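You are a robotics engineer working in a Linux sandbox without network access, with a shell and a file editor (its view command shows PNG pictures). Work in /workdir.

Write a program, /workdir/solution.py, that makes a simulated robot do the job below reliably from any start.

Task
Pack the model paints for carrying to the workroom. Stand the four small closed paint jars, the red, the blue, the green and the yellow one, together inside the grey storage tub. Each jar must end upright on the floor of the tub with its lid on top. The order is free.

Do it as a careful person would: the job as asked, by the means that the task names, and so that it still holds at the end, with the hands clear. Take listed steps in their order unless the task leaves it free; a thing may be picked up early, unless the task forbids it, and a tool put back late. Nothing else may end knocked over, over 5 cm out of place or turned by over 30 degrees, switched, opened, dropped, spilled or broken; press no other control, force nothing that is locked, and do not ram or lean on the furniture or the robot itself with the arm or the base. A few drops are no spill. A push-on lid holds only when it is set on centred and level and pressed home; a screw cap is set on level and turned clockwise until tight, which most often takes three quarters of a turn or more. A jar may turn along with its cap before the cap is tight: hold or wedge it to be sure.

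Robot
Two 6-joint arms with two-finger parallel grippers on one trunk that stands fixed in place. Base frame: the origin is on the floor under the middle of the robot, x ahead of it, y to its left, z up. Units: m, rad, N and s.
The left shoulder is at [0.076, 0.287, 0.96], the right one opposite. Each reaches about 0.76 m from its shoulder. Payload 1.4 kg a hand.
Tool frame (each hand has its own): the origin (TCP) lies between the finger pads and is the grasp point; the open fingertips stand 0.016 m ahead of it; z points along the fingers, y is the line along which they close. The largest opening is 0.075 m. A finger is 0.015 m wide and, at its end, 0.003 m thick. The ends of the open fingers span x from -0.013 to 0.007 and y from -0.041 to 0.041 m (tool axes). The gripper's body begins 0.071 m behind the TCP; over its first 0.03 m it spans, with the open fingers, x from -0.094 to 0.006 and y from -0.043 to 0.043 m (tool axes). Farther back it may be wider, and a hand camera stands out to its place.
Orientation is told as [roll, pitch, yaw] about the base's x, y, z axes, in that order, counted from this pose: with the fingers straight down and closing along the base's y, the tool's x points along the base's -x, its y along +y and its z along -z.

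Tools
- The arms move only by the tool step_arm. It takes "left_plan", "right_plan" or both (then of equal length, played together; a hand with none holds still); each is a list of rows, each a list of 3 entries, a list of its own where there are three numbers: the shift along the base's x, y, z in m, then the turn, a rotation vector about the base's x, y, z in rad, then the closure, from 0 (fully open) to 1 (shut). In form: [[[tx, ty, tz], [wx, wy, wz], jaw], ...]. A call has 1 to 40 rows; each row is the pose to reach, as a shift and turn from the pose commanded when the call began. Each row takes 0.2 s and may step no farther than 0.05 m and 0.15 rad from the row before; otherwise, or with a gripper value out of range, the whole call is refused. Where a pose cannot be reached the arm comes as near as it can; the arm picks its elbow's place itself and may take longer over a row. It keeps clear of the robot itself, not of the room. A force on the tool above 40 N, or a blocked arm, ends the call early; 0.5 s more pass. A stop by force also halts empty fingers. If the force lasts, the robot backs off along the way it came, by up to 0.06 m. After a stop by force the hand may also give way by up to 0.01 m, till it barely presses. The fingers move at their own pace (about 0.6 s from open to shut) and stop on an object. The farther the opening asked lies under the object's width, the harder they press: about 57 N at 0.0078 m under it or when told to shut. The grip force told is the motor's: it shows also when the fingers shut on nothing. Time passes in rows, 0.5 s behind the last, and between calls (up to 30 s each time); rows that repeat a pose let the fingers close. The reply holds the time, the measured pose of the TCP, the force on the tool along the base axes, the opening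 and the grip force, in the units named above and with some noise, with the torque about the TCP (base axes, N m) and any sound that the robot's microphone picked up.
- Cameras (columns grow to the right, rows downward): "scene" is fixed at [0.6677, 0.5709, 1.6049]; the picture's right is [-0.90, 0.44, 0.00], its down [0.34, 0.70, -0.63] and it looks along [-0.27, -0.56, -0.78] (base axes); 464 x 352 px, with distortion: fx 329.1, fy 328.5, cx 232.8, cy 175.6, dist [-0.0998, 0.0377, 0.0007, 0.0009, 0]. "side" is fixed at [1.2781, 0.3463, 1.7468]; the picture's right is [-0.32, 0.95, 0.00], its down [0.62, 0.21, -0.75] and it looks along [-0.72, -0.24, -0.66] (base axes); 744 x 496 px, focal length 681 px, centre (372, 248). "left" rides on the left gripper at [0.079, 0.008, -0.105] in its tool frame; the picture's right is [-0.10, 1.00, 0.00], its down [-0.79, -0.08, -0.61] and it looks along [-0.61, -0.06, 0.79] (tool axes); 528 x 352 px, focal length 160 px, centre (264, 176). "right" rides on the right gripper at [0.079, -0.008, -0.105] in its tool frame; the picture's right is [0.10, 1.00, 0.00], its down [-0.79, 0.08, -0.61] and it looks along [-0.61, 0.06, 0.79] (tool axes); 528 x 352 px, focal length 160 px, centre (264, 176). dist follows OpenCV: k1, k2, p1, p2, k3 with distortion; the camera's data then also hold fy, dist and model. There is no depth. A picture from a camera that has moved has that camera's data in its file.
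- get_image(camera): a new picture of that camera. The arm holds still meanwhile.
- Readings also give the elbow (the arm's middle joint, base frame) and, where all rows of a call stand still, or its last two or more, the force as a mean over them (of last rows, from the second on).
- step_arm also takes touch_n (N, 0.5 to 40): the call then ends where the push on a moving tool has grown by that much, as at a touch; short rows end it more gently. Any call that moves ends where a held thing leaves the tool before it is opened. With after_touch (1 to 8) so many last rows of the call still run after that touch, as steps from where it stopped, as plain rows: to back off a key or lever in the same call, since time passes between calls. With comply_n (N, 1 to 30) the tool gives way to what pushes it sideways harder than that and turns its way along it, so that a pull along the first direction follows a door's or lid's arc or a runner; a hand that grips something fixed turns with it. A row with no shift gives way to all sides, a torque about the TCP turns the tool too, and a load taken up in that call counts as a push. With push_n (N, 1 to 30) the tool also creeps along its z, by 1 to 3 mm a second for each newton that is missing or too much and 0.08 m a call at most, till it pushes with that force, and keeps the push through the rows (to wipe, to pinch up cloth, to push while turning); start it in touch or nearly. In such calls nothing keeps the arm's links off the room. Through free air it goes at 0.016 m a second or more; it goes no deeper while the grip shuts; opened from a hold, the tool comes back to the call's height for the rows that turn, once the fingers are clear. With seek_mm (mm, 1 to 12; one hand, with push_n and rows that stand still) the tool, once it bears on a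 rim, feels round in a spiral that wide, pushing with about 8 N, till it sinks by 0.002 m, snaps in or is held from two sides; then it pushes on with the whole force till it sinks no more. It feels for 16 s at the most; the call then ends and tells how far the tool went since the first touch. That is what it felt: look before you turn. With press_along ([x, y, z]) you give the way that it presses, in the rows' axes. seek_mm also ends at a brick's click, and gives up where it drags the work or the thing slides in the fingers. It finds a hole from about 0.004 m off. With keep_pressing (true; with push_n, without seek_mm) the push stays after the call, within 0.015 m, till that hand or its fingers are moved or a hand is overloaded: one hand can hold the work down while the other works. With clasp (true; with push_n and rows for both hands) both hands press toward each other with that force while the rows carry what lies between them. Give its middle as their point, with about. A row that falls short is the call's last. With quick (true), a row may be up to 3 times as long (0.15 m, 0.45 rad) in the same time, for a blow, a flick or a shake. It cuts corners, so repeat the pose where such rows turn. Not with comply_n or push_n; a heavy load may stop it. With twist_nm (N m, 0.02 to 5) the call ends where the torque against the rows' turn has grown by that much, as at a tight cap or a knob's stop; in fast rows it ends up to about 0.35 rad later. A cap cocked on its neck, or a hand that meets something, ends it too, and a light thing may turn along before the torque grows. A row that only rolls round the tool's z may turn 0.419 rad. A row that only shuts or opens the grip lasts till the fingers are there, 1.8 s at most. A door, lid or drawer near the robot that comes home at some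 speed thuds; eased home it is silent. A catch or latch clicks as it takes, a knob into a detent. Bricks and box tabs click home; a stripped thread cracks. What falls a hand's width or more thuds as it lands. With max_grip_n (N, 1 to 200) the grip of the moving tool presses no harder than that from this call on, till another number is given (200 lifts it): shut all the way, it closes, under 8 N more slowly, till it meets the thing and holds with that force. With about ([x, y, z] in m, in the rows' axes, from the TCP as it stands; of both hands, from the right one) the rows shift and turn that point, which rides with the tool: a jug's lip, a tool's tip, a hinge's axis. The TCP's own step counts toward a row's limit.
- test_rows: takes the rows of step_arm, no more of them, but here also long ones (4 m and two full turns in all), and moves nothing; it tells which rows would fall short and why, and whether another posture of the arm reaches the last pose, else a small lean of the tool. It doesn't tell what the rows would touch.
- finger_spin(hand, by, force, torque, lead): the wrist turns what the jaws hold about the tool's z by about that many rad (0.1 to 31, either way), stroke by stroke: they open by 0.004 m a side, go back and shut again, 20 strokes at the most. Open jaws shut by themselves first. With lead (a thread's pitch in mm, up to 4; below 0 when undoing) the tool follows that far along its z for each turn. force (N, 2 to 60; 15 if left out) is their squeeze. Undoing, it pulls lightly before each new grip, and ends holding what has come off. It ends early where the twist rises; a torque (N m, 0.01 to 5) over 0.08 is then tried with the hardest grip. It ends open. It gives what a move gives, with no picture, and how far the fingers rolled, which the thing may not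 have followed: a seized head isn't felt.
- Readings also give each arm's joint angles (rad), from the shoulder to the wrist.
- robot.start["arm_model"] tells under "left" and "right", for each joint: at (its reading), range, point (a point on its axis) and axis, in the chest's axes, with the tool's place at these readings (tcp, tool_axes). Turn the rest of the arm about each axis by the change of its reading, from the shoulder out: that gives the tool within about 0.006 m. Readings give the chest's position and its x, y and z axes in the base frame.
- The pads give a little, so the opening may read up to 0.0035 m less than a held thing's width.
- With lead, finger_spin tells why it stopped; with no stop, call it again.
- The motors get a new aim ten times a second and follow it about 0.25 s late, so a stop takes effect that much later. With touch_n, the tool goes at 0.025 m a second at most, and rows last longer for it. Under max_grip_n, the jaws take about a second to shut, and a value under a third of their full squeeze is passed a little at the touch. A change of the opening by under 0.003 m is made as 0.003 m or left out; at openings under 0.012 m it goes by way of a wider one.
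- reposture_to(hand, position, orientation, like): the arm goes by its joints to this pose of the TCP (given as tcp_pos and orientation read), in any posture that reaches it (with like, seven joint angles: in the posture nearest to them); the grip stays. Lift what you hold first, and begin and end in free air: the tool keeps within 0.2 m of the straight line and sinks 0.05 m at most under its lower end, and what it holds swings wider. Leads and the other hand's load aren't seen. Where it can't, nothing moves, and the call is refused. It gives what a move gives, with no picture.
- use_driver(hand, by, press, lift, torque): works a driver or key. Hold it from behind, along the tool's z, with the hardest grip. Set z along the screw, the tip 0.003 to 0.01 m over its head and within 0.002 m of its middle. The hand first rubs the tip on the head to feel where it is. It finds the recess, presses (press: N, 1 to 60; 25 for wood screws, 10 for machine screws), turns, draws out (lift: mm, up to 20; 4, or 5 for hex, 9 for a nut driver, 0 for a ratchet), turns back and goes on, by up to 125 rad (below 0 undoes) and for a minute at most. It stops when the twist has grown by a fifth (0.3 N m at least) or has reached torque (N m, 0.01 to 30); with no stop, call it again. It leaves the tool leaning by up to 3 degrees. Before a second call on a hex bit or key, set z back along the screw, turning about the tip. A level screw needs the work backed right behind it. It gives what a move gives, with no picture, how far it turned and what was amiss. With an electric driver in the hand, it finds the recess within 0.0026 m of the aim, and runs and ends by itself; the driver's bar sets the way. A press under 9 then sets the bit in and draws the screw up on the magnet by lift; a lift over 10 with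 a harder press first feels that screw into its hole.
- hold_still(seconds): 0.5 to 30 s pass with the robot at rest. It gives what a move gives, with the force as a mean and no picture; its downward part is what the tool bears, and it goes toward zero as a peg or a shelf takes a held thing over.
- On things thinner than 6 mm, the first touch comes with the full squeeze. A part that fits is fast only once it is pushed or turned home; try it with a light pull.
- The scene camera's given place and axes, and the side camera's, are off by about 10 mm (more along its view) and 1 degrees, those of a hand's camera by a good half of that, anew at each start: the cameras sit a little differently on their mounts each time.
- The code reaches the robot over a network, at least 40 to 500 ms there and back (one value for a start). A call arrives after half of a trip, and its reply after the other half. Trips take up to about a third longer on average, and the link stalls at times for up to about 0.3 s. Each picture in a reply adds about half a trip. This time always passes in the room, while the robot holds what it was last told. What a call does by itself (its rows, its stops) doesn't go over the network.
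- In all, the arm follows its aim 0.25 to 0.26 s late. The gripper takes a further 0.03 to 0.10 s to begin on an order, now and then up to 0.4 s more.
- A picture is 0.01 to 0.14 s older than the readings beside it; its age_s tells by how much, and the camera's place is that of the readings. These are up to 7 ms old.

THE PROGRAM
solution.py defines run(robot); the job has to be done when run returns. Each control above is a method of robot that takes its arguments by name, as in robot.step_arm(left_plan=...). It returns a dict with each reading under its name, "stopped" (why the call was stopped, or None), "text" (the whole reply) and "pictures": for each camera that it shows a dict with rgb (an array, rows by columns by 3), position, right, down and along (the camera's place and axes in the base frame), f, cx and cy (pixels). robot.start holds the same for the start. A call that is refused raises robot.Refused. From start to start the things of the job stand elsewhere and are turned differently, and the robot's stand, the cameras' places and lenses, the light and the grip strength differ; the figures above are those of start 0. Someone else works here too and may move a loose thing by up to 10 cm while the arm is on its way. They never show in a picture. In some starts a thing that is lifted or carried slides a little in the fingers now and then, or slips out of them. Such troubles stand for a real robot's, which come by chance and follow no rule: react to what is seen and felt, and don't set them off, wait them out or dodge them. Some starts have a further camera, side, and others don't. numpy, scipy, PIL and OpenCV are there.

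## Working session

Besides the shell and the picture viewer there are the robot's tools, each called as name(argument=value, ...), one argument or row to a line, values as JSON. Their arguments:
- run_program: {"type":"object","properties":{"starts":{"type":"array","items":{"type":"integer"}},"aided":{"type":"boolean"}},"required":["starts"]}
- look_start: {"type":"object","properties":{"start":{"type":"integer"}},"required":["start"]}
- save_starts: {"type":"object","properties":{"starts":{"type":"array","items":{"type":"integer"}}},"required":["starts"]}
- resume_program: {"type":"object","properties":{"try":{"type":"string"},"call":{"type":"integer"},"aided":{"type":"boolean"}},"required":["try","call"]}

Start 0 reads:
clock: 0.0
left_tcp_pos: [0.2476, 0.1122, 1.0223]
left_orientation: [-0.009, 0.002, -0.003]
left_contact_force: [0.0, -0.1, 0.5]
left_wrist_torque: [-0.02, 0.06, 0.01]
left_finger_gap: 0.0752
left_finger_force: 0.0
left_joint angles: [0.677, 0.106, 0.0, 1.545, 1.487, 1.562, 0.672]
left_elbow: [0.0971, 0.2702, 1.222]
right_tcp_pos: [0.2999, -0.1451, 1.0222]
right_orientation: [0.002, -0.002, 0.004]
right_contact_force: [0.1, 0.1, -0.1]
right_wrist_torque: [-0.01, -0.03, 0.04]
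right_finger_gap: 0.0752
right_finger_force: 0.2
right_joint angles: [0.499, 0.208, 0.0, 1.426, 1.506, 1.571, 0.496]
right_elbow: [0.126, -0.2641, 1.2179]
chest position: [-0.0001, -0.0001, 0.9601]
chest axes: [[1.0, 0.0004, 0.0], [-0.0004, 1.0, 0.0], [0.0, 0.0, 1.0]]
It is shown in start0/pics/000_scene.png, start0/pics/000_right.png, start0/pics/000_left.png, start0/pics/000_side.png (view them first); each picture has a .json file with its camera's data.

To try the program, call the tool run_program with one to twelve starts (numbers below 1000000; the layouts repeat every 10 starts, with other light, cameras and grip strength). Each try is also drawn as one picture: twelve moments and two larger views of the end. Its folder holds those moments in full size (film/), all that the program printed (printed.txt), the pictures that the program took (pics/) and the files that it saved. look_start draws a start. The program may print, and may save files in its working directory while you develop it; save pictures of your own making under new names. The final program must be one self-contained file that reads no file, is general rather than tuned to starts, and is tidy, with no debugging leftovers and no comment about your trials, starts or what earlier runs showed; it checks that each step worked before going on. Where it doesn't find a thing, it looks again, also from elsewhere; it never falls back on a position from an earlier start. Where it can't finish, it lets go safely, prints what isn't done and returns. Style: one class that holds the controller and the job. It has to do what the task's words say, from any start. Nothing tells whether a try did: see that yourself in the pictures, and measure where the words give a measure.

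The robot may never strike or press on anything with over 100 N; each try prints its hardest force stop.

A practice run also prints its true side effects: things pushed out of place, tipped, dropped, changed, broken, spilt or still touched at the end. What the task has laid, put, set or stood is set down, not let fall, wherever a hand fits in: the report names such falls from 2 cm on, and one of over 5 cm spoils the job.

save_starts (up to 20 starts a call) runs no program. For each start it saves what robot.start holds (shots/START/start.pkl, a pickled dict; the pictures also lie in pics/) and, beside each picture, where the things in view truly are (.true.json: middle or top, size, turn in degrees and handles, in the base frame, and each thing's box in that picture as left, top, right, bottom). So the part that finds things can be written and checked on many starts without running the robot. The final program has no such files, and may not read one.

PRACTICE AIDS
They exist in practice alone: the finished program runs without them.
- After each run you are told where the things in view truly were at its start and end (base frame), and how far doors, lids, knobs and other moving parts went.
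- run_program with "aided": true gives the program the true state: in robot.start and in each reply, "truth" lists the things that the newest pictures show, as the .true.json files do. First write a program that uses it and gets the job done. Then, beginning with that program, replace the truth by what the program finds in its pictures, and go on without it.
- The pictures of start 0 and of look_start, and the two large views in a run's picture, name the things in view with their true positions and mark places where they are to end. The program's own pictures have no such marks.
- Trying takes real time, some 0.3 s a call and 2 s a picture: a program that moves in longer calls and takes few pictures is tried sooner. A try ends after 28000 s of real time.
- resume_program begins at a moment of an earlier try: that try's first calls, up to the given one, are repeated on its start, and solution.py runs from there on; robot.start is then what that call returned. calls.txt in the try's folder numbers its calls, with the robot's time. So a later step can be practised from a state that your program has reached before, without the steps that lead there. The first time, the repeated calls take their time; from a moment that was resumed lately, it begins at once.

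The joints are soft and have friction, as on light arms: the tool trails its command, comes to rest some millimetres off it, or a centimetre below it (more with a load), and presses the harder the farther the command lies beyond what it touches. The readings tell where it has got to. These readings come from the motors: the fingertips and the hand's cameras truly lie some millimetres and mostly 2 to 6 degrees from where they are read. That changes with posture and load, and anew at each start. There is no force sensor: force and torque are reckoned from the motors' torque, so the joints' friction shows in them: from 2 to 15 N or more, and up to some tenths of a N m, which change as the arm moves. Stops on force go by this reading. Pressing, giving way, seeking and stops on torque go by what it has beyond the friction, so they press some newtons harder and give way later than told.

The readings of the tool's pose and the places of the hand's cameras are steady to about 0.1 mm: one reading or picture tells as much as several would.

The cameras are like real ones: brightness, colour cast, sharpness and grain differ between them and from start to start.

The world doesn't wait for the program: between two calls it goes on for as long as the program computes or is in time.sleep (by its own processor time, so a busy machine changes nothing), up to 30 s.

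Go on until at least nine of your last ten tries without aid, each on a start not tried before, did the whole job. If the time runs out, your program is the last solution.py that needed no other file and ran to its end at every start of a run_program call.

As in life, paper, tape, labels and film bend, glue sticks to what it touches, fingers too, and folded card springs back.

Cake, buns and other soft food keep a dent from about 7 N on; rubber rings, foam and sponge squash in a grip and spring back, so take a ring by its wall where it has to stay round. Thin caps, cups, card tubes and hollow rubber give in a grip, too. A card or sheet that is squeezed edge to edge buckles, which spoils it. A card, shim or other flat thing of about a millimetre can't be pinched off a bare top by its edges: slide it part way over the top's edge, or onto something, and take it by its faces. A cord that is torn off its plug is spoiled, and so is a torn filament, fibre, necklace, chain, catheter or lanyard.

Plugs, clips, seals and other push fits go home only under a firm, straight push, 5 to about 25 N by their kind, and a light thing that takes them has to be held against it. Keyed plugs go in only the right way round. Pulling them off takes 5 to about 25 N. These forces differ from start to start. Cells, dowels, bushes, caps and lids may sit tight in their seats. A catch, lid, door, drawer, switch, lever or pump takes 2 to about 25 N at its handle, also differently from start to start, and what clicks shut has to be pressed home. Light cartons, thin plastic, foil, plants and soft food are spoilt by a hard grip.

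```bash
cd /workdir; ls -laR . | head -50; cat start0/pics/*.json; nproc; python3 -c "import cv2,scipy,numpy;print(cv2.__version__,scipy.__version__,numpy.__version__)"; pip list 2>/dev/null
```

```text
.:
total 16
drwxr-xr-x  4 agent agent 4096 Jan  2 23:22 .
drwxr-xr-x 22 root  root  4096 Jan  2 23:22 ..
drwxr-xr-x  2 agent agent 4096 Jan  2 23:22 pics
drwxr-xr-x  3 agent agent 4096 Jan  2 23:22 start0

./pics:
total 8
drwxr-xr-x 2 agent agent 4096 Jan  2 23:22 .
drwxr-xr-x 4 agent agent 4096 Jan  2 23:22 ..

./start0:
total 12
drwxr-xr-x 3 agent agent 4096 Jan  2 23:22 .
drwxr-xr-x 4 agent agent 4096 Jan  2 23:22 ..
drwxr-xr-x 2 agent agent 4096 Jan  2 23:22 pics

./start0/pics:
total 1464
drwxr-xr-x 2 agent agent   4096 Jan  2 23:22 .
drwxr-xr-x 3 agent agent   4096 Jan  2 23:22 ..
-rw-r--r-- 1 agent agent    198 Jan  1  1970 000_left.json
-rw-r--r-- 1 agent agent 292000 Jan  1  1970 000_left.png
-rw-r--r-- 1 agent agent    196 Jan  1  1970 000_right.json
-rw-r--r-- 1 agent agent 314562 Jan  1  1970 000_right.png
-rw-r--r-- 1 agent agent    276 Jan  1  1970 000_scene.json
-rw-r--r-- 1 agent agent 269729 Jan  1  1970 000_scene.png
-rw-r--r-- 1 agent agent    197 Jan  1  1970 000_side.json
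-rw-r--r-- 1 agent agent 593498 Jan  1  1970 000_side.png
{"position": [0.1672, 0.1209, 1.1278], "right": [0.102, 0.9948, -0.0103], "down": [0.7885, -0.0745, 0.6104], "along": [0.6064, -0.0703, -0.792], "f": 160.2, "cx": 264.0, "cy": 176.0, "age_s": 0.047}{"position": [0.2209, -0.1539, 1.127], "right": [-0.1012, 0.9948, 0.0004], "down": [0.7859, 0.0797, 0.6133], "along": [0.61, 0.0624, -0.7899], "f": 160.2, "cx": 264.0, "cy": 176.0, "age_s": 0.049}{"position": [0.6677, 0.5709, 1.6049], "right": [-0.8995, 0.4369, 0.0], "down": [0.3409, 0.7018, -0.6256], "along": [-0.2733, -0.5627, -0.7802], "f": 329.1, "cx": 232.8, "cy": 175.6, "fy": 328.5, "dist": [-0.0998, 0.0377, 0.0007, 0.0009, 0], "model": "radial", "age_s": 0.057}{"position": [1.2781, 0.3463, 1.7468], "right": [-0.3159, 0.9488, 0.0], "down": [0.6232, 0.2075, -0.754], "along": [-0.7154, -0.2382, -0.6569], "f": 681.4, "cx": 372.0, "cy": 248.0, "age_s": 0.057}2
4.12.0 1.16.1 2.3.5
```

View /workdir/start0/pics/000_scene.png

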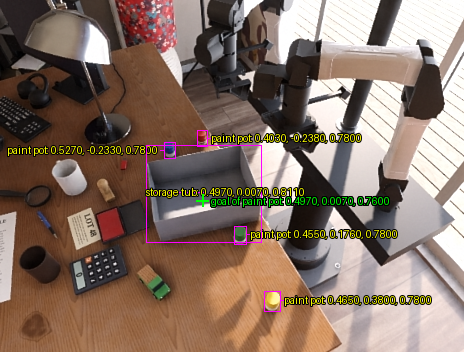

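View /workdir/start0/pics/000_side.png

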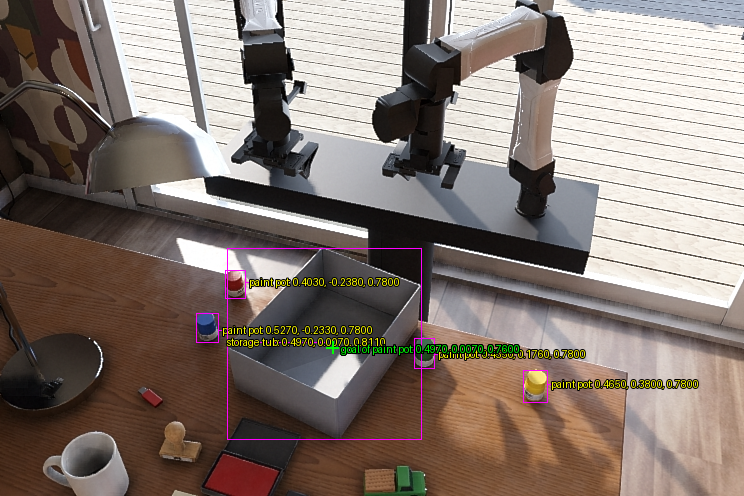

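View /workdir/start0/pics/000_left.png

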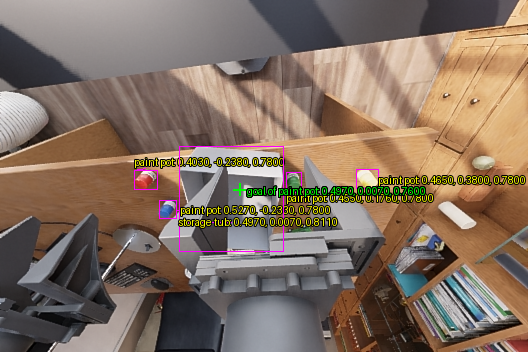

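View /workdir/start0/pics/000_right.png

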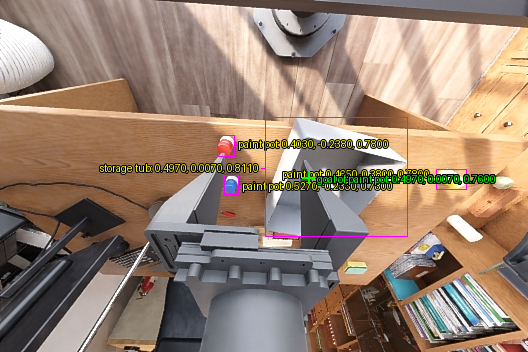

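save_starts(
  starts=[0,1,2,3,4,5,6,7,8,9,10,11,12,13,14,15,16,17,18,19],
)

```text
shots/0: start.pkl, pics/000_scene.true.json, pics/000_right.true.json, pics/000_left.true.json, pics/000_side.true.json
shots/1: start.pkl, pics/000_scene.true.json, pics/000_right.true.json, pics/000_left.true.json, pics/000_side.true.json
shots/2: start.pkl, pics/000_scene.true.json, pics/000_right.true.json, pics/000_left.true.json, pics/000_side.true.json
shots/3: start.pkl, pics/000_scene.true.json, pics/000_right.true.json, pics/000_left.true.json, pics/000_side.true.json
shots/4: start.pkl, pics/000_scene.true.json, pics/000_right.true.json, pics/000_left.true.json, pics/000_side.true.json
shots/5: start.pkl, pics/000_scene.true.json, pics/000_right.true.json, pics/000_left.true.json, pics/000_side.true.json
shots/6: start.pkl, pics/000_scene.true.json, pics/000_right.true.json, pics/000_left.true.json, pics/000_side.true.json
shots/7: start.pkl, pics/000_scene.true.json, pics/000_right.true.json, pics/000_left.true.json, pics/000_side.true.json
shots/8: start.pkl, pics/000_scene.true.json, pics/000_right.true.json, pics/000_left.true.json, pics/000_side.true.json
shots/9: start.pkl, pics/000_scene.true.json, pics/000_right.true.json, pics/000_left.true.json, pics/000_side.true.json
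shots/10: start.pkl, pics/000_scene.true.json, pics/000_right.true.json, pics/000_left.true.json, pics/000_side.true.json
shots/11: start.pkl, pics/000_scene.true.json, pics/000_right.true.json, pics/000_left.true.json, pics/000_side.true.json
shots/12: start.pkl, pics/000_scene.true.json, pics/000_right.true.json, pics/000_left.true.json, pics/000_side.true.json
shots/13: start.pkl, pics/000_scene.true.json, pics/000_right.true.json, pics/000_left.true.json, pics/000_side.true.json
shots/14: start.pkl, pics/000_scene.true.json, pics/000_right.true.json, pics/000_left.true.json, pics/000_side.true.json
shots/15: start.pkl, pics/000_scene.true.json, pics/000_right.true.json, pics/000_left.true.json, pics/000_side.true.json
shots/16: start.pkl, pics/000_scene.true.json, pics/000_right.true.json, pics/000_left.true.json, pics/000_side.true.json
shots/17: start.pkl, pics/000_scene.true.json, pics/000_right.true.json, pics/000_left.true.json, pics/000_side.true.json
shots/18: start.pkl, pics/000_scene.true.json, pics/000_right.true.json, pics/000_left.true.json, pics/000_side.true.json
shots/19: start.pkl, pics/000_scene.true.json, pics/000_right.true.json, pics/000_left.true.json, pics/000_side.true.json
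```

```bash
cd /workdir; ls -R shots/1; cat shots/0/pics/000_scene.true.json; echo; python3 -c "
import pickle,numpy as np
s=pickle.load(open('shots/0/start.pkl','rb'))
for k,v in s.items():
    if k=='pictures':
        for c,p in v.items(): print(c,{a:(b if a!='rgb' else b.shape) for a,b in p.items()})
    else: print(k,repr(v))
"
python3 -c "
import pickle,json,glob
for i in range(20):
    s=pickle.load(open(f'shots/{i}/start.pkl','rb'))
    print(i,list(s['pictures']),s['left_tcp_pos'],s['right_tcp_pos'],s['chest position'],s['pictures']['scene']['position'],s['pictures']['scene']['rgb'].shape)
    t=json.load(open(f'shots/{i}/pics/000_scene.true.json'))
    if i<11: print(json.dumps(t))
"
```

```text
shots/1:
pics
start.pkl

shots/1/pics:
000_left.json
000_left.png
000_left.true.json
000_right.json
000_right.png
000_right.true.json
000_scene.json
000_scene.png
000_scene.true.json
000_side.json
000_side.png
000_side.true.json
{"time_s": 0.0, "things": [{"name": "paint pot", "centre": [0.403, -0.238, 0.78], "size": [0.035, 0.035, 0.049], "yaw": -171.0, "tilt": 0, "foot_top_z": [0.756, 0.805], "box": [197, 130, 207, 146]}, {"name": "tub", "top": [0.497, 0.007, 0.76], "size": [0.294, 0.214], "yaw": -11.0}, {"name": "paint pot", "centre": [0.527, -0.233, 0.78], "size": [0.035, 0.035, 0.049], "yaw": 68.0, "tilt": 0, "foot_top_z": [0.756, 0.805], "box": [164, 142, 175, 158]}, {"name": "paint pot", "centre": [0.455, 0.176, 0.78], "size": [0.035, 0.035, 0.049], "yaw": -91.0, "tilt": 0, "foot_top_z": [0.756, 0.805], "box": [234, 226, 246, 244]}, {"name": "paint pot", "centre": [0.465, 0.38, 0.78], "size": [0.035, 0.035, 0.049], "yaw": 46.0, "tilt": 0, "foot_top_z": [0.756, 0.805], "box": [264, 291, 280, 311]}, {"name": "storage tub", "centre": [0.497, 0.007, 0.811], "size":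 [0.3, 0.22, 0.11], "yaw": -11.0, "tilt": 0, "foot_top_z": [0.756, 0.866], "box": [146, 145, 261, 242]}]}
stopped None
text 'clock: 0.0\nleft_tcp_pos: [0.2476, 0.1122, 1.0223]\nleft_orientation: [-0.009, 0.002, -0.003]\nleft_contact_force: [0.0, -0.1, 0.5]\nleft_wrist_torque: [-0.02, 0.06, 0.01]\nleft_finger_gap: 0.0752\nleft_finger_force: 0.0\nleft_joint angles: [0.677, 0.106, 0.0, 1.545, 1.487, 1.562, 0.672]\nleft_elbow: [0.0971, 0.2702, 1.222]\nright_tcp_pos: [0.2999, -0.1451, 1.0222]\nright_orientation: [0.002, -0.002, 0.004]\nright_contact_force: [0.1, 0.1, -0.1]\nright_wrist_torque: [-0.01, -0.03, 0.04]\nright_finger_gap: 0.0752\nright_finger_force: 0.2\nright_joint angles: [0.499, 0.208, 0.0, 1.426, 1.506, 1.571, 0.496]\nright_elbow: [0.126, -0.2641, 1.2179]\nchest position: [-0.0001, -0.0001, 0.9601]\nchest axes: [[1.0, 0.0004, 0.0], [-0.0004, 1.0, 0.0], [0.0, 0.0, 1.0]]'
clock 0.0
left_tcp_pos [0.2476, 0.1122, 1.0223]
left_orientation [-0.009, 0.002, -0.003]
left_contact_force [0.0, -0.1, 0.5]
left_wrist_torque [-0.02, 0.06, 0.01]
left_finger_gap 0.0752
left_finger_force 0.0
left_joint angles [0.677, 0.106, 0.0, 1.545, 1.487, 1.562, 0.672]
left_elbow [0.0971, 0.2702, 1.222]
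right_tcp_pos [0.2999, -0.1451, 1.0222]
right_orientation [0.002, -0.002, 0.004]
right_contact_force [0.1, 0.1, -0.1]
right_wrist_torque [-0.01, -0.03, 0.04]
right_finger_gap 0.0752
right_finger_force 0.2
right_joint angles [0.499, 0.208, 0.0, 1.426, 1.506, 1.571, 0.496]
right_elbow [0.126, -0.2641, 1.2179]
chest position [-0.0001, -0.0001, 0.9601]
chest axes [[1.0, 0.0004, 0.0], [-0.0004, 1.0, 0.0], [0.0, 0.0, 1.0]]
scene {'position': array([0.6677, 0.5709, 1.6049]), 'right': array([-0.8995,  0.4369,  0.    ]), 'down': array([ 0.3409,  0.7018, -0.6256]), 'along': array([-0.2733, -0.5627, -0.7802]), 'f': 329.1, 'cx': 232.8, 'cy': 175.6, 'fy': 328.5, 'dist': array([-0.0998,  0.0377,  0.0007,  0.0009,  0.    ]), 'model': 'radial', 'age_s': 0.057, 'rgb': (352, 464, 3)}
right {'position': array([ 0.2209, -0.1539,  1.127 ]), 'right': array([-1.012e-01,  9.948e-01,  4.000e-04]), 'down': array([0.7859, 0.0797, 0.6133]), 'along': array([ 0.61  ,  0.0624, -0.7899]), 'f': 160.2, 'cx': 264.0, 'cy': 176.0, 'age_s': 0.049, 'rgb': (352, 528, 3)}
left {'position': array([0.1672, 0.1209, 1.1278]), 'right': array([ 0.102 ,  0.9948, -0.0103]), 'down': array([ 0.7885, -0.0745,  0.6104]), 'along': array([ 0.6064, -0.0703, -0.792 ]), 'f': 160.2, 'cx': 264.0, 'cy': 176.0, 'age_s': 0.047, 'rgb': (352, 528, 3)}
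side {'position': array([1.2781, 0.3463, 1.7468]), 'right': array([-0.3159,  0.9488,  0.    ]), 'down': array([ 0.6232,  0.2075, -0.754 ]), 'along': array([-0.7154, -0.2382, -0.6569]), 'f': 681.4, 'cx': 372.0, 'cy': 248.0, 'age_s': 0.057, 'rgb': (496, 744, 3)}
arm_model {'left': {'at': [0.67736, 0.10716, 0.0, 1.54374, 1.48685, 1.56207, 0.67282], 'range': [[-2.58309, 3.01942], [-1.53589, 2.05949], [0.0, 0.0], [0.03491, 3.05433], [-1.53589, 1.53589], [0.03491, 3.10669], [-2.05949, 2.05949]], 'point': [[0.06, 0.3, -0.0409], [0.0756, 0.2874, 0.0], [0.0756, 0.2874, 0.0], [0.0976, 0.2697, 0.2625], [0.2916, 0.1137, 0.3027], [0.3226, 0.0888, 0.2288], [0.2918, 0.1132, 0.1934]], 'axis': [[0.0, 0.0, -1.0], [0.6267, 0.7793, 0.0], [0.0, 0.0, 0.0], [0.6267, 0.7793, 0.0], [0.6267, 0.7793, 0.0], [0.7793, -0.6267, 0.0037], [0.0026, 0.0092, 1.0]], 'slides': [False, False, False, False, False, False, False], 'tcp': [0.2474, 0.1122, 0.0625], 'tool_axes': [[-1.0, 0.0045, 0.0025], [0.0045, 0.9999, -0.0092], [-0.0026, -0.0092, -1.0]]}, 'right': {'at': [0.49916, 0.20839, 0.0, 1.42506, 1.5057, 1.57062, 0.4955], 'range': [[-2.58309, 3.01942], [-1.53589, 2.05949], [0.0, 0.0], [0.03491, 3.05433], [-1.53589, 1.53589], [0.03491, 3.10669], [-2.05949, 2.05949]], 'point': [[0.06, -0.3, -0.0409], [0.0775, -0.2904, 0.0], [0.0775, -0.2904, 0.0], [0.1255, -0.2643, 0.2583], [0.3435, -0.1454, 0.3028], [0.3783, -0.1264, 0.2289], [0.3437, -0.1453, 0.1935]], 'axis': [[0.0, 0.0, 1.0], [-0.4787, 0.878, 0.0], [0.0, 0.0, 0.0], [-0.4787, 0.878, 0.0], [-0.4787, 0.878, 0.0], [-0.878, -0.4787, -0.0024], [0.002, 0.0013, -1.0]], 'slides': [False, False, False, False, False, False, False], 'tcp': [0.3, -0.1453, 0.0624], 'tool_axes': [[-1.0, -0.0037, -0.002], [-0.0037, 1.0, 0.0013], [0.002, 0.0013, -1.0]]}}
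0 ['scene', 'right', 'left', 'side'] [0.2476, 0.1122, 1.0223] [0.2999, -0.1451, 1.0222] [-0.0001, -0.0001, 0.9601] [0.6677 0.5709 1.6049] (352, 464, 3)
{"time_s": 0.0, "things": [{"name": "paint pot", "centre": [0.403, -0.238, 0.78], "size": [0.035, 0.035, 0.049], "yaw": -171.0, "tilt": 0, "foot_top_z": [0.756, 0.805], "box": [197, 130, 207, 146]}, {"name": "tub", "top": [0.497, 0.007, 0.76], "size": [0.294, 0.214], "yaw": -11.0}, {"name": "paint pot", "centre": [0.527, -0.233, 0.78], "size": [0.035, 0.035, 0.049], "yaw": 68.0, "tilt": 0, "foot_top_z": [0.756, 0.805], "box": [164, 142, 175, 158]}, {"name": "paint pot", "centre": [0.455, 0.176, 0.78], "size": [0.035, 0.035, 0.049], "yaw": -91.0, "tilt": 0, "foot_top_z": [0.756, 0.805], "box": [234, 226, 246, 244]}, {"name": "paint pot", "centre": [0.465, 0.38, 0.78], "size": [0.035, 0.035, 0.049], "yaw": 46.0, "tilt": 0, "foot_top_z": [0.756, 0.805], "box": [264, 291, 280, 311]}, {"name": "storage tub", "centre": [0.497, 0.007, 0.811], "size": [0.3, 0.22, 0.11], "yaw": -11.0, "tilt": 0, "foot_top_z": [0.756, 0.866], "box": [146, 145, 261, 242]}]}
1 ['scene', 'right', 'left', 'side'] [0.2529, 0.1049, 1.0218] [0.2602, -0.4695, 1.0203] [0.0, -0.0001, 0.96] [ 0.5316 -0.5476  1.6973] (352, 464, 3)
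{"time_s": 0.0, "things": [{"name": "paint pot", "centre": [0.521, -0.285, 0.78], "size": [0.035, 0.035, 0.049], "yaw": 73.0, "tilt": 0, "foot_top_z": [0.756, 0.805], "box": [257, 287, 273, 307]}, {"name": "tub", "top": [0.426, -0.022, 0.76], "size": [0.294, 0.214], "yaw": -10.0}, {"name": "paint pot", "centre": [0.419, -0.286, 0.78], "size": [0.035, 0.035, 0.049], "yaw": 122.0, "tilt": 0, "foot_top_z": [0.756, 0.805], "box": [217, 275, 231, 294]}, {"name": "paint pot", "centre": [0.55, 0.305, 0.78], "size": [0.035, 0.035, 0.049], "yaw": 57.0, "tilt": 0, "foot_top_z": [0.756, 0.805], "box": [319, 111, 332, 129]}, {"name": "paint pot", "centre": [0.379, 0.28, 0.78], "size": [0.035, 0.035, 0.049], "yaw": -86.0, "tilt": 0, "foot_top_z": [0.756, 0.805], "box": [265, 103, 276, 121]}, {"name": "storage tub", "centre": [0.426, -0.022, 0.811], "size": [0.3, 0.22, 0.11], "yaw": -10.0, "tilt": 0, "foot_top_z": [0.756, 0.866], "box": [188, 129, 330, 256]}]}
2 ['scene', 'right', 'left', 'side'] [0.2997, 0.1447, 1.023] [0.2646, -0.4592, 1.0194] [-0.0, 0.0001, 0.96] [1.1149 0.374  1.4589] (352, 464, 3)
{"time_s": 0.0, "things": [{"name": "paint pot", "centre": [0.453, -0.402, 0.78], "size": [0.035, 0.035, 0.049], "yaw": -66.0, "tilt": 0, "foot_top_z": [0.756, 0.805], "box": [109, 153, 122, 172]}, {"name": "tub", "top": [0.549, 0.032, 0.76], "size": [0.294, 0.214], "yaw": 172.0}, {"name": "paint pot", "centre": [0.623, -0.353, 0.78], "size": [0.035, 0.035, 0.049], "yaw": -145.0, "tilt": 0, "foot_top_z": [0.756, 0.805], "box": [76, 188, 93, 209]}, {"name": "paint pot", "centre": [0.521, 0.275, 0.78], "size": [0.035, 0.035, 0.049], "yaw": -7.0, "tilt": 0, "foot_top_z": [0.756, 0.805], "box": [313, 257, 333, 283]}, {"name": "paint pot", "centre": [0.558, 0.397, 0.78], "size": [0.035, 0.035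, 0.049], "yaw": 91.0, "tilt": 0, "foot_top_z": [0.756, 0.805], "box": [362, 291, 385, 320]}, {"name": "storage tub", "centre": [0.549, 0.032, 0.811], "size": [0.3, 0.22, 0.11], "yaw": 172.0, "tilt": 0, "foot_top_z": [0.756, 0.866], "box": [139, 164, 298, 307]}]}
3 ['scene', 'right', 'left', 'side'] [0.255, 0.0976, 1.0226] [0.3212, -0.2287, 1.0221] [0.0001, 0.0, 0.9599] [ 1.1638 -0.0591  1.3723] (352, 464, 3)
{"time_s": 0.0, "things": [{"name": "paint pot", "centre": [0.483, -0.383, 0.78], "size": [0.035, 0.035, 0.049], "yaw": -32.0, "tilt": 0, "foot_top_z": [0.756, 0.805], "box": [98, 229, 117, 254]}, {"name": "tub", "top": [0.514, -0.084, 0.76], "size": [0.294, 0.214], "yaw": -95.0}, {"name": "paint pot", "centre": [0.461, -0.283, 0.78], "size": [0.035, 0.035, 0.049], "yaw": -178.0, "tilt": 0, "foot_top_z": [0.756, 0.805], "box": [143, 223, 160, 249]}, {"name": "paint pot", "centre": [0.558, 0.17, 0.78], "size": [0.035, 0.035, 0.049], "yaw": 75.0, "tilt": 0, "foot_top_z": [0.756, 0.805], "box": [349, 254, 370, 283]}, {"name": "paint pot", "centre": [0.369, 0.315, 0.78], "size": [0.035, 0.035, 0.049], "yaw": -86.0, "tilt": 0, "foot_top_z": [0.756, 0.805], "box": [391, 202, 409, 225]}, {"name": "storage tub", "centre": [0.514, -0.084, 0.811], "size": [0.3, 0.22, 0.11], "yaw": -95.0, "tilt": 0, "foot_top_z": [0.756, 0.866], "box": [151, 188, 313, 306]}]}
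4 ['scene', 'right', 'left', 'side'] [0.2524, 0.1049, 1.0218] [0.2669, -0.4544, 1.0195] [-0.0001, 0.0001, 0.9598] [1.0063 0.1263 1.643 ] (352, 464, 3)
{"time_s": 0.0, "things": [{"name": "paint pot", "centre": [0.436, -0.206, 0.78], "size": [0.035, 0.035, 0.049], "yaw": -173.0, "tilt": 0, "foot_top_z": [0.756, 0.805], "box": [125, 192, 142, 213]}, {"name": "tub", "top": [0.58, 0.0, 0.76], "size": [0.294, 0.214], "yaw": 90.0}, {"name": "paint pot", "centre": [0.586, -0.182, 0.78], "size": [0.035, 0.035, 0.049], "yaw": -179.0, "tilt": 0, "foot_top_z": [0.756, 0.805], "box": [118, 244, 130, 266]}, {"name": "paint pot", "centre": [0.592, 0.363, 0.78], "size": [0.035, 0.035, 0.049], "yaw": 118.0, "tilt": 0, "foot_top_z": [0.756, 0.805], "box": [350, 272, 370, 294]}, {"name": "paint pot", "centre": [0.5, 0.183, 0.78], "size": [0.035, 0.035, 0.049], "yaw": 170.0, "tilt": 0, "foot_top_z": [0.756, 0.805], "box": [275, 230, 291, 251]}, {"name": "storage tub", "centre": [0.58, 0.0, 0.811], "size": [0.3, 0.22, 0.11], "yaw": 90.0, "tilt": 0, "foot_top_z": [0.756, 0.866], "box": [120, 197, 273, 318]}]}
5 ['scene', 'right', 'left', 'side'] [0.2941, 0.1541, 1.0226] [0.2651, -0.4585, 1.0203] [-0.0001, -0.0001, 0.96] [ 0.9021 -0.6235  1.4183] (352, 464, 3)
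{"time_s": 0.0, "things": [{"name": "paint pot", "centre": [0.449, -0.231, 0.78], "size": [0.035, 0.035, 0.049], "yaw": 85.0, "tilt": 0, "foot_top_z": [0.756, 0.805], "box": [218, 239, 234, 264]}, {"name": "tub", "top": [0.472, -0.003, 0.76], "size": [0.294, 0.214], "yaw": -5.0}, {"name": "paint pot", "centre": [0.595, -0.254, 0.78], "size": [0.035, 0.035, 0.049], "yaw": -142.0, "tilt": 0, "foot_top_z": [0.756, 0.805], "box": [256, 283, 274, 312]}, {"name": "paint pot", "centre": [0.515, 0.362, 0.78], "size": [0.035, 0.035, 0.049], "yaw": -157.0, "tilt": 0, "foot_top_z": [0.756, 0.805], "box": [381, 156, 396, 176]}, {"name": "paint pot", "centre": [0.537, 0.217, 0.78], "size": [0.035, 0.035, 0.049], "yaw": 92.0, "tilt": 0, "foot_top_z": [0.756, 0.805], "box": [362, 178, 377, 194]}, {"name": "storage tub", "centre": [0.472, -0.003, 0.811], "size": [0.3, 0.22, 0.11], "yaw": -5.0, "tilt": 0, "foot_top_z": [0.756, 0.866], "box": [230, 146, 382, 275]}]}
6 ['scene', 'right', 'left', 'side'] [0.2612, 0.0764, 1.0229] [0.2596, -0.465, 1.0209] [0.0, 0.0001, 0.9599] [0.6215 0.537  1.4306] (352, 464, 3)
{"time_s": 0.0, "things": [{"name": "paint pot", "centre": [0.439, -0.262, 0.78], "size": [0.035, 0.035, 0.049], "yaw": 38.0, "tilt": 0, "foot_top_z": [0.756, 0.805], "box": [171, 151, 184, 170]}, {"name": "tub", "top": [0.421, 0.018, 0.76], "size": [0.294, 0.214], "yaw": -175.0}, {"name": "paint pot", "centre": [0.508, -0.289, 0.78], "size": [0.035, 0.035, 0.049], "yaw": 146.0, "tilt": 0, "foot_top_z": [0.756, 0.805], "box": [145, 152, 159, 172]}, {"name": "paint pot", "centre": [0.551, 0.203, 0.78], "size": [0.035, 0.035, 0.049], "yaw": -64.0, "tilt": 0, "foot_top_z": [0.756, 0.805], "box": [188, 296, 207, 322]}, {"name": "paint pot", "centre": [0.449, 0.173, 0.78], "size": [0.035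, 0.035, 0.049], "yaw": -88.0, "tilt": 0, "foot_top_z": [0.756, 0.805], "box": [229, 266, 246, 291]}, {"name": "storage tub", "centre": [0.421, 0.018, 0.811], "size": [0.3, 0.22, 0.11], "yaw": -175.0, "tilt": 0, "foot_top_z": [0.756, 0.866], "box": [141, 154, 300, 291]}]}
7 ['scene', 'right', 'left', 'side'] [0.2503, 0.1117, 1.022] [0.2695, -0.4523, 1.019] [0.0001, 0.0, 0.9599] [ 1.0493 -0.4401  1.421 ] (352, 464, 3)
{"time_s": 0.0, "things": [{"name": "paint pot", "centre": [0.559, -0.297, 0.78], "size": [0.035, 0.035, 0.049], "yaw": 78.0, "tilt": 0, "foot_top_z": [0.756, 0.805], "box": [182, 257, 199, 282]}, {"name": "tub", "top": [0.429, 0.026, 0.76], "size": [0.294, 0.214], "yaw": -89.0}, {"name": "paint pot", "centre": [0.513, -0.195, 0.78], "size": [0.035, 0.035, 0.049], "yaw": -142.0, "tilt": 0, "foot_top_z": [0.756, 0.805], "box": [217, 229, 232, 253]}, {"name": "paint pot", "centre": [0.562, 0.227, 0.78], "size": [0.035, 0.035, 0.049], "yaw": -147.0, "tilt": 0, "foot_top_z": [0.756, 0.805], "box": [366, 192, 383, 214]}, {"name": "paint pot", "centre": [0.499, 0.351, 0.78], "size": [0.035, 0.035, 0.049], "yaw": 172.0, "tilt": 0, "foot_top_z": [0.756, 0.805], "box": [383, 168, 399, 187]}, {"name": "storage tub", "centre": [0.429, 0.026, 0.811], "size": [0.3, 0.22, 0.11], "yaw": -89.0, "tilt": 0, "foot_top_z": [0.756, 0.866], "box": [219, 137, 360, 245]}, {"name": "computer power button", "centre": [0.642, -0.575, 0.891], "handles": [[0.643, -0.574, 0.891]], "moves": "slides", "axis": [-0.86, -0.52, 0.0], "now": -0.0, "shut_open": [0.0, 0.002], "box": [39, 315, 48, 325]}, {"name": "desk lamp", "centre": [0.655, -0.45, 1.041], "size": [0.176, 0.176, 0.57], "yaw": 90.0, "tilt": 0, "foot_top_z": [0.756, 1.326], "box": [-2, 35, 180, 359]}]}
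8 ['scene', 'right', 'left', 'side'] [0.2632, 0.0746, 1.0223] [0.2992, -0.1479, 1.0222] [-0.0001, 0.0, 0.9601] [0.5007 0.5694 1.4171] (352, 464, 3)
{"time_s": 0.0, "things": [{"name": "paint pot", "centre": [0.414, -0.396, 0.78], "size": [0.035, 0.035, 0.049], "yaw": 18.0, "tilt": 0, "foot_top_z": [0.756, 0.805], "box": [185, 133, 197, 151]}, {"name": "tub", "top": [0.478, -0.034, 0.76], "size": [0.294, 0.214], "yaw": -14.0}, {"name": "paint pot", "centre": [0.546, -0.359, 0.78], "size": [0.035, 0.035, 0.049], "yaw": 66.0, "tilt": 0, "foot_top_z": [0.756, 0.805], "box": [147, 146, 160, 164]}, {"name": "paint pot", "centre": [0.435, 0.219, 0.78], "size": [0.035, 0.035, 0.049], "yaw": 172.0, "tilt": 0, "foot_top_z": [0.756, 0.805], "box": [221, 288, 238, 315]}, {"name": "paint pot", "centre": [0.466, 0.163, 0.78], "size": [0.035, 0.035, 0.049], "yaw": -93.0, "tilt": 0, "foot_top_z": [0.756, 0.805], "box": [201, 270, 218, 295]}, {"name": "storage tub", "centre": [0.478, -0.034, 0.811], "size": [0.3, 0.22, 0.11], "yaw": -14.0, "tilt": 0, "foot_top_z": [0.756, 0.866], "box": [115, 168, 249, 261]}]}
9 ['scene', 'right', 'left', 'side'] [0.2572, 0.0881, 1.0224] [0.2927, -0.1542, 1.0218] [-0.0001, -0.0, 0.9602] [0.8551 0.4137 1.4654] (352, 464, 3)
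{"time_s": 0.0, "things": [{"name": "paint pot", "centre": [0.511, -0.373, 0.78], "size": [0.035, 0.035, 0.049], "yaw": -3.0, "tilt": 0, "foot_top_z": [0.756, 0.805], "box": [132, 141, 145, 160]}, {"name": "tub", "top": [0.508, -0.034, 0.76], "size": [0.294, 0.214], "yaw": 93.0}, {"name": "paint pot", "centre": [0.543, -0.261, 0.78], "size": [0.035, 0.035, 0.049], "yaw": -152.0, "tilt": 0, "foot_top_z": [0.756, 0.805], "box": [143, 164, 155, 176]}, {"name": "paint pot", "centre": [0.572, 0.242, 0.78], "size": [0.035, 0.035, 0.049], "yaw": 66.0, "tilt": 0, "foot_top_z": [0.756, 0.805], "box": [264, 290, 282, 315]}, {"name": "paint pot", "centre": [0.418, 0.175, 0.78], "size": [0.035, 0.035, 0.049], "yaw": -31.0, "tilt": 0, "foot_top_z": [0.756, 0.805], "box": [287, 230, 304, 253]}, {"name": "storage tub", "centre": [0.508, -0.034, 0.811], "size": [0.3, 0.22, 0.11], "yaw": 93.0, "tilt": 0, "foot_top_z": [0.756, 0.866], "box": [136, 143, 285, 280]}]}
10 ['scene', 'right', 'left', 'side'] [0.2946, 0.1565, 1.0224] [0.2682, -0.4548, 1.0192] [0.0, 0.0, 0.9599] [1.0863 0.3742 1.3824] (352, 464, 3)
{"time_s": 0.0, "things": [{"name": "paint pot", "centre": [0.403, -0.238, 0.78], "size": [0.035, 0.035, 0.049], "yaw": -171.0, "tilt": 0, "foot_top_z": [0.756, 0.805], "box": [113, 186, 128, 208]}, {"name": "tub", "top": [0.497, 0.007, 0.76], "size": [0.294, 0.214], "yaw": -11.0}, {"name": "paint pot", "centre": [0.527, -0.233, 0.78], "size": [0.035, 0.035, 0.049], "yaw": 68.0, "tilt": 0, "foot_top_z": [0.756, 0.805], "box": [81, 212, 98, 238]}, {"name": "paint pot", "centre": [0.455, 0.176, 0.78], "size": [0.035, 0.035, 0.049], "yaw": -91.0, "tilt": 0, "foot_top_z": [0.756, 0.805], "box": [257, 243, 274, 272]}, {"name": "paint pot", "centre": [0.465, 0.38, 0.78], "size": [0.035, 0.035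, 0.049], "yaw": 46.0, "tilt": 0, "foot_top_z": [0.756, 0.805], "box": [352, 276, 374, 306]}, {"name": "storage tub", "centre": [0.497, 0.007, 0.811], "size": [0.3, 0.22, 0.11], "yaw": -11.0, "tilt": 0, "foot_top_z": [0.756, 0.866], "box": [91, 170, 267, 322]}]}
11 ['scene', 'right', 'left', 'side'] [0.2558, 0.0983, 1.0221] [0.2605, -0.4698, 1.0203] [-0.0, -0.0002, 0.9599] [0.994  0.3561 1.4112] (352, 464, 3)
12 ['scene', 'right', 'left', 'side'] [0.3029, 0.1443, 1.0227] [0.2642, -0.4582, 1.0185] [0.0, -0.0, 0.96] [ 1.5559 -0.052   1.5868] (352, 464, 3)
13 ['scene', 'right', 'left', 'side'] [0.2545, 0.1001, 1.022] [0.2943, -0.1549, 1.0221] [0.0001, 0.0, 0.96] [ 0.7358 -0.668   1.4297] (352, 464, 3)
14 ['scene', 'right', 'left', 'side'] [0.2924, 0.1607, 1.022] [0.2679, -0.4556, 1.0192] [-0.0001, 0.0001, 0.9599] [ 0.3128 -0.1712  1.8453] (352, 464, 3)
15 ['scene', 'right', 'left', 'side'] [0.2978, 0.1468, 1.0223] [0.2655, -0.4584, 1.0197] [-0.0001, -0.0001, 0.9599] [ 0.6119 -0.5862  1.6326] (352, 464, 3)
16 ['scene', 'right', 'left', 'side'] [0.2485, 0.1109, 1.0223] [0.2583, -0.4659, 1.0209] [-0.0001, -0.0, 0.9598] [1.0216 0.1452 1.4303] (352, 464, 3)
17 ['scene', 'right', 'left', 'side'] [0.2537, 0.0972, 1.0227] [0.2693, -0.4516, 1.0193] [0.0, 0.0001, 0.96] [ 0.2742 -0.5754  1.652 ] (352, 464, 3)
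18 ['scene', 'right', 'left', 'side'] [0.2602, 0.0778, 1.0227] [0.2364, -0.4856, 1.0216] [-0.0, 0.0001, 0.9599] [ 0.7919 -0.4751  1.6091] (352, 464, 3)
19 ['scene', 'right', 'left', 'side'] [0.2546, 0.1012, 1.0219] [0.2988, -0.1553, 1.0257] [-0.0, 0.0001, 0.9599] [0.9959 0.2912 1.4211] (352, 464, 3)
```

```bash
cd /workdir; mkdir -p view; cat > mont.py <<'E'
import pickle,numpy as np,cv2,sys
def load(i): return pickle.load(open(f'shots/{i}/start.pkl','rb'))
def grid(ims,n):
    while len(ims)%n: ims.append(np.zeros_like(ims[0]))
    return np.vstack([np.hstack(ims[i:i+n]) for i in range(0,len(ims),n)])
if __name__=='__main__':
    for name,rng in (('a',range(0,12)),('b',range(12,20))):
        ims=[]
        for i in rng:
            im=load(i)['pictures']['scene']['rgb'][:,:,::-1].copy()
            cv2.putText(im,str(i),(5,20),0,0.7,(0,255,255),2); ims.append(im)
        cv2.imwrite(f'view/scene_{name}.png',grid(ims,4))
    ims=[]
    for i in range(1,7):
        for c in ('right','left'):
            im=load(i)['pictures'][c]['rgb'][:,:,::-1].copy()
            cv2.putText(im,str(i),(5,20),0,0.7,(0,255,255),2); ims.append(im)
    cv2.imwrite(f'view/hands.png',grid(ims,4))
E
python3 mont.py
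```

```text
(no output)
```

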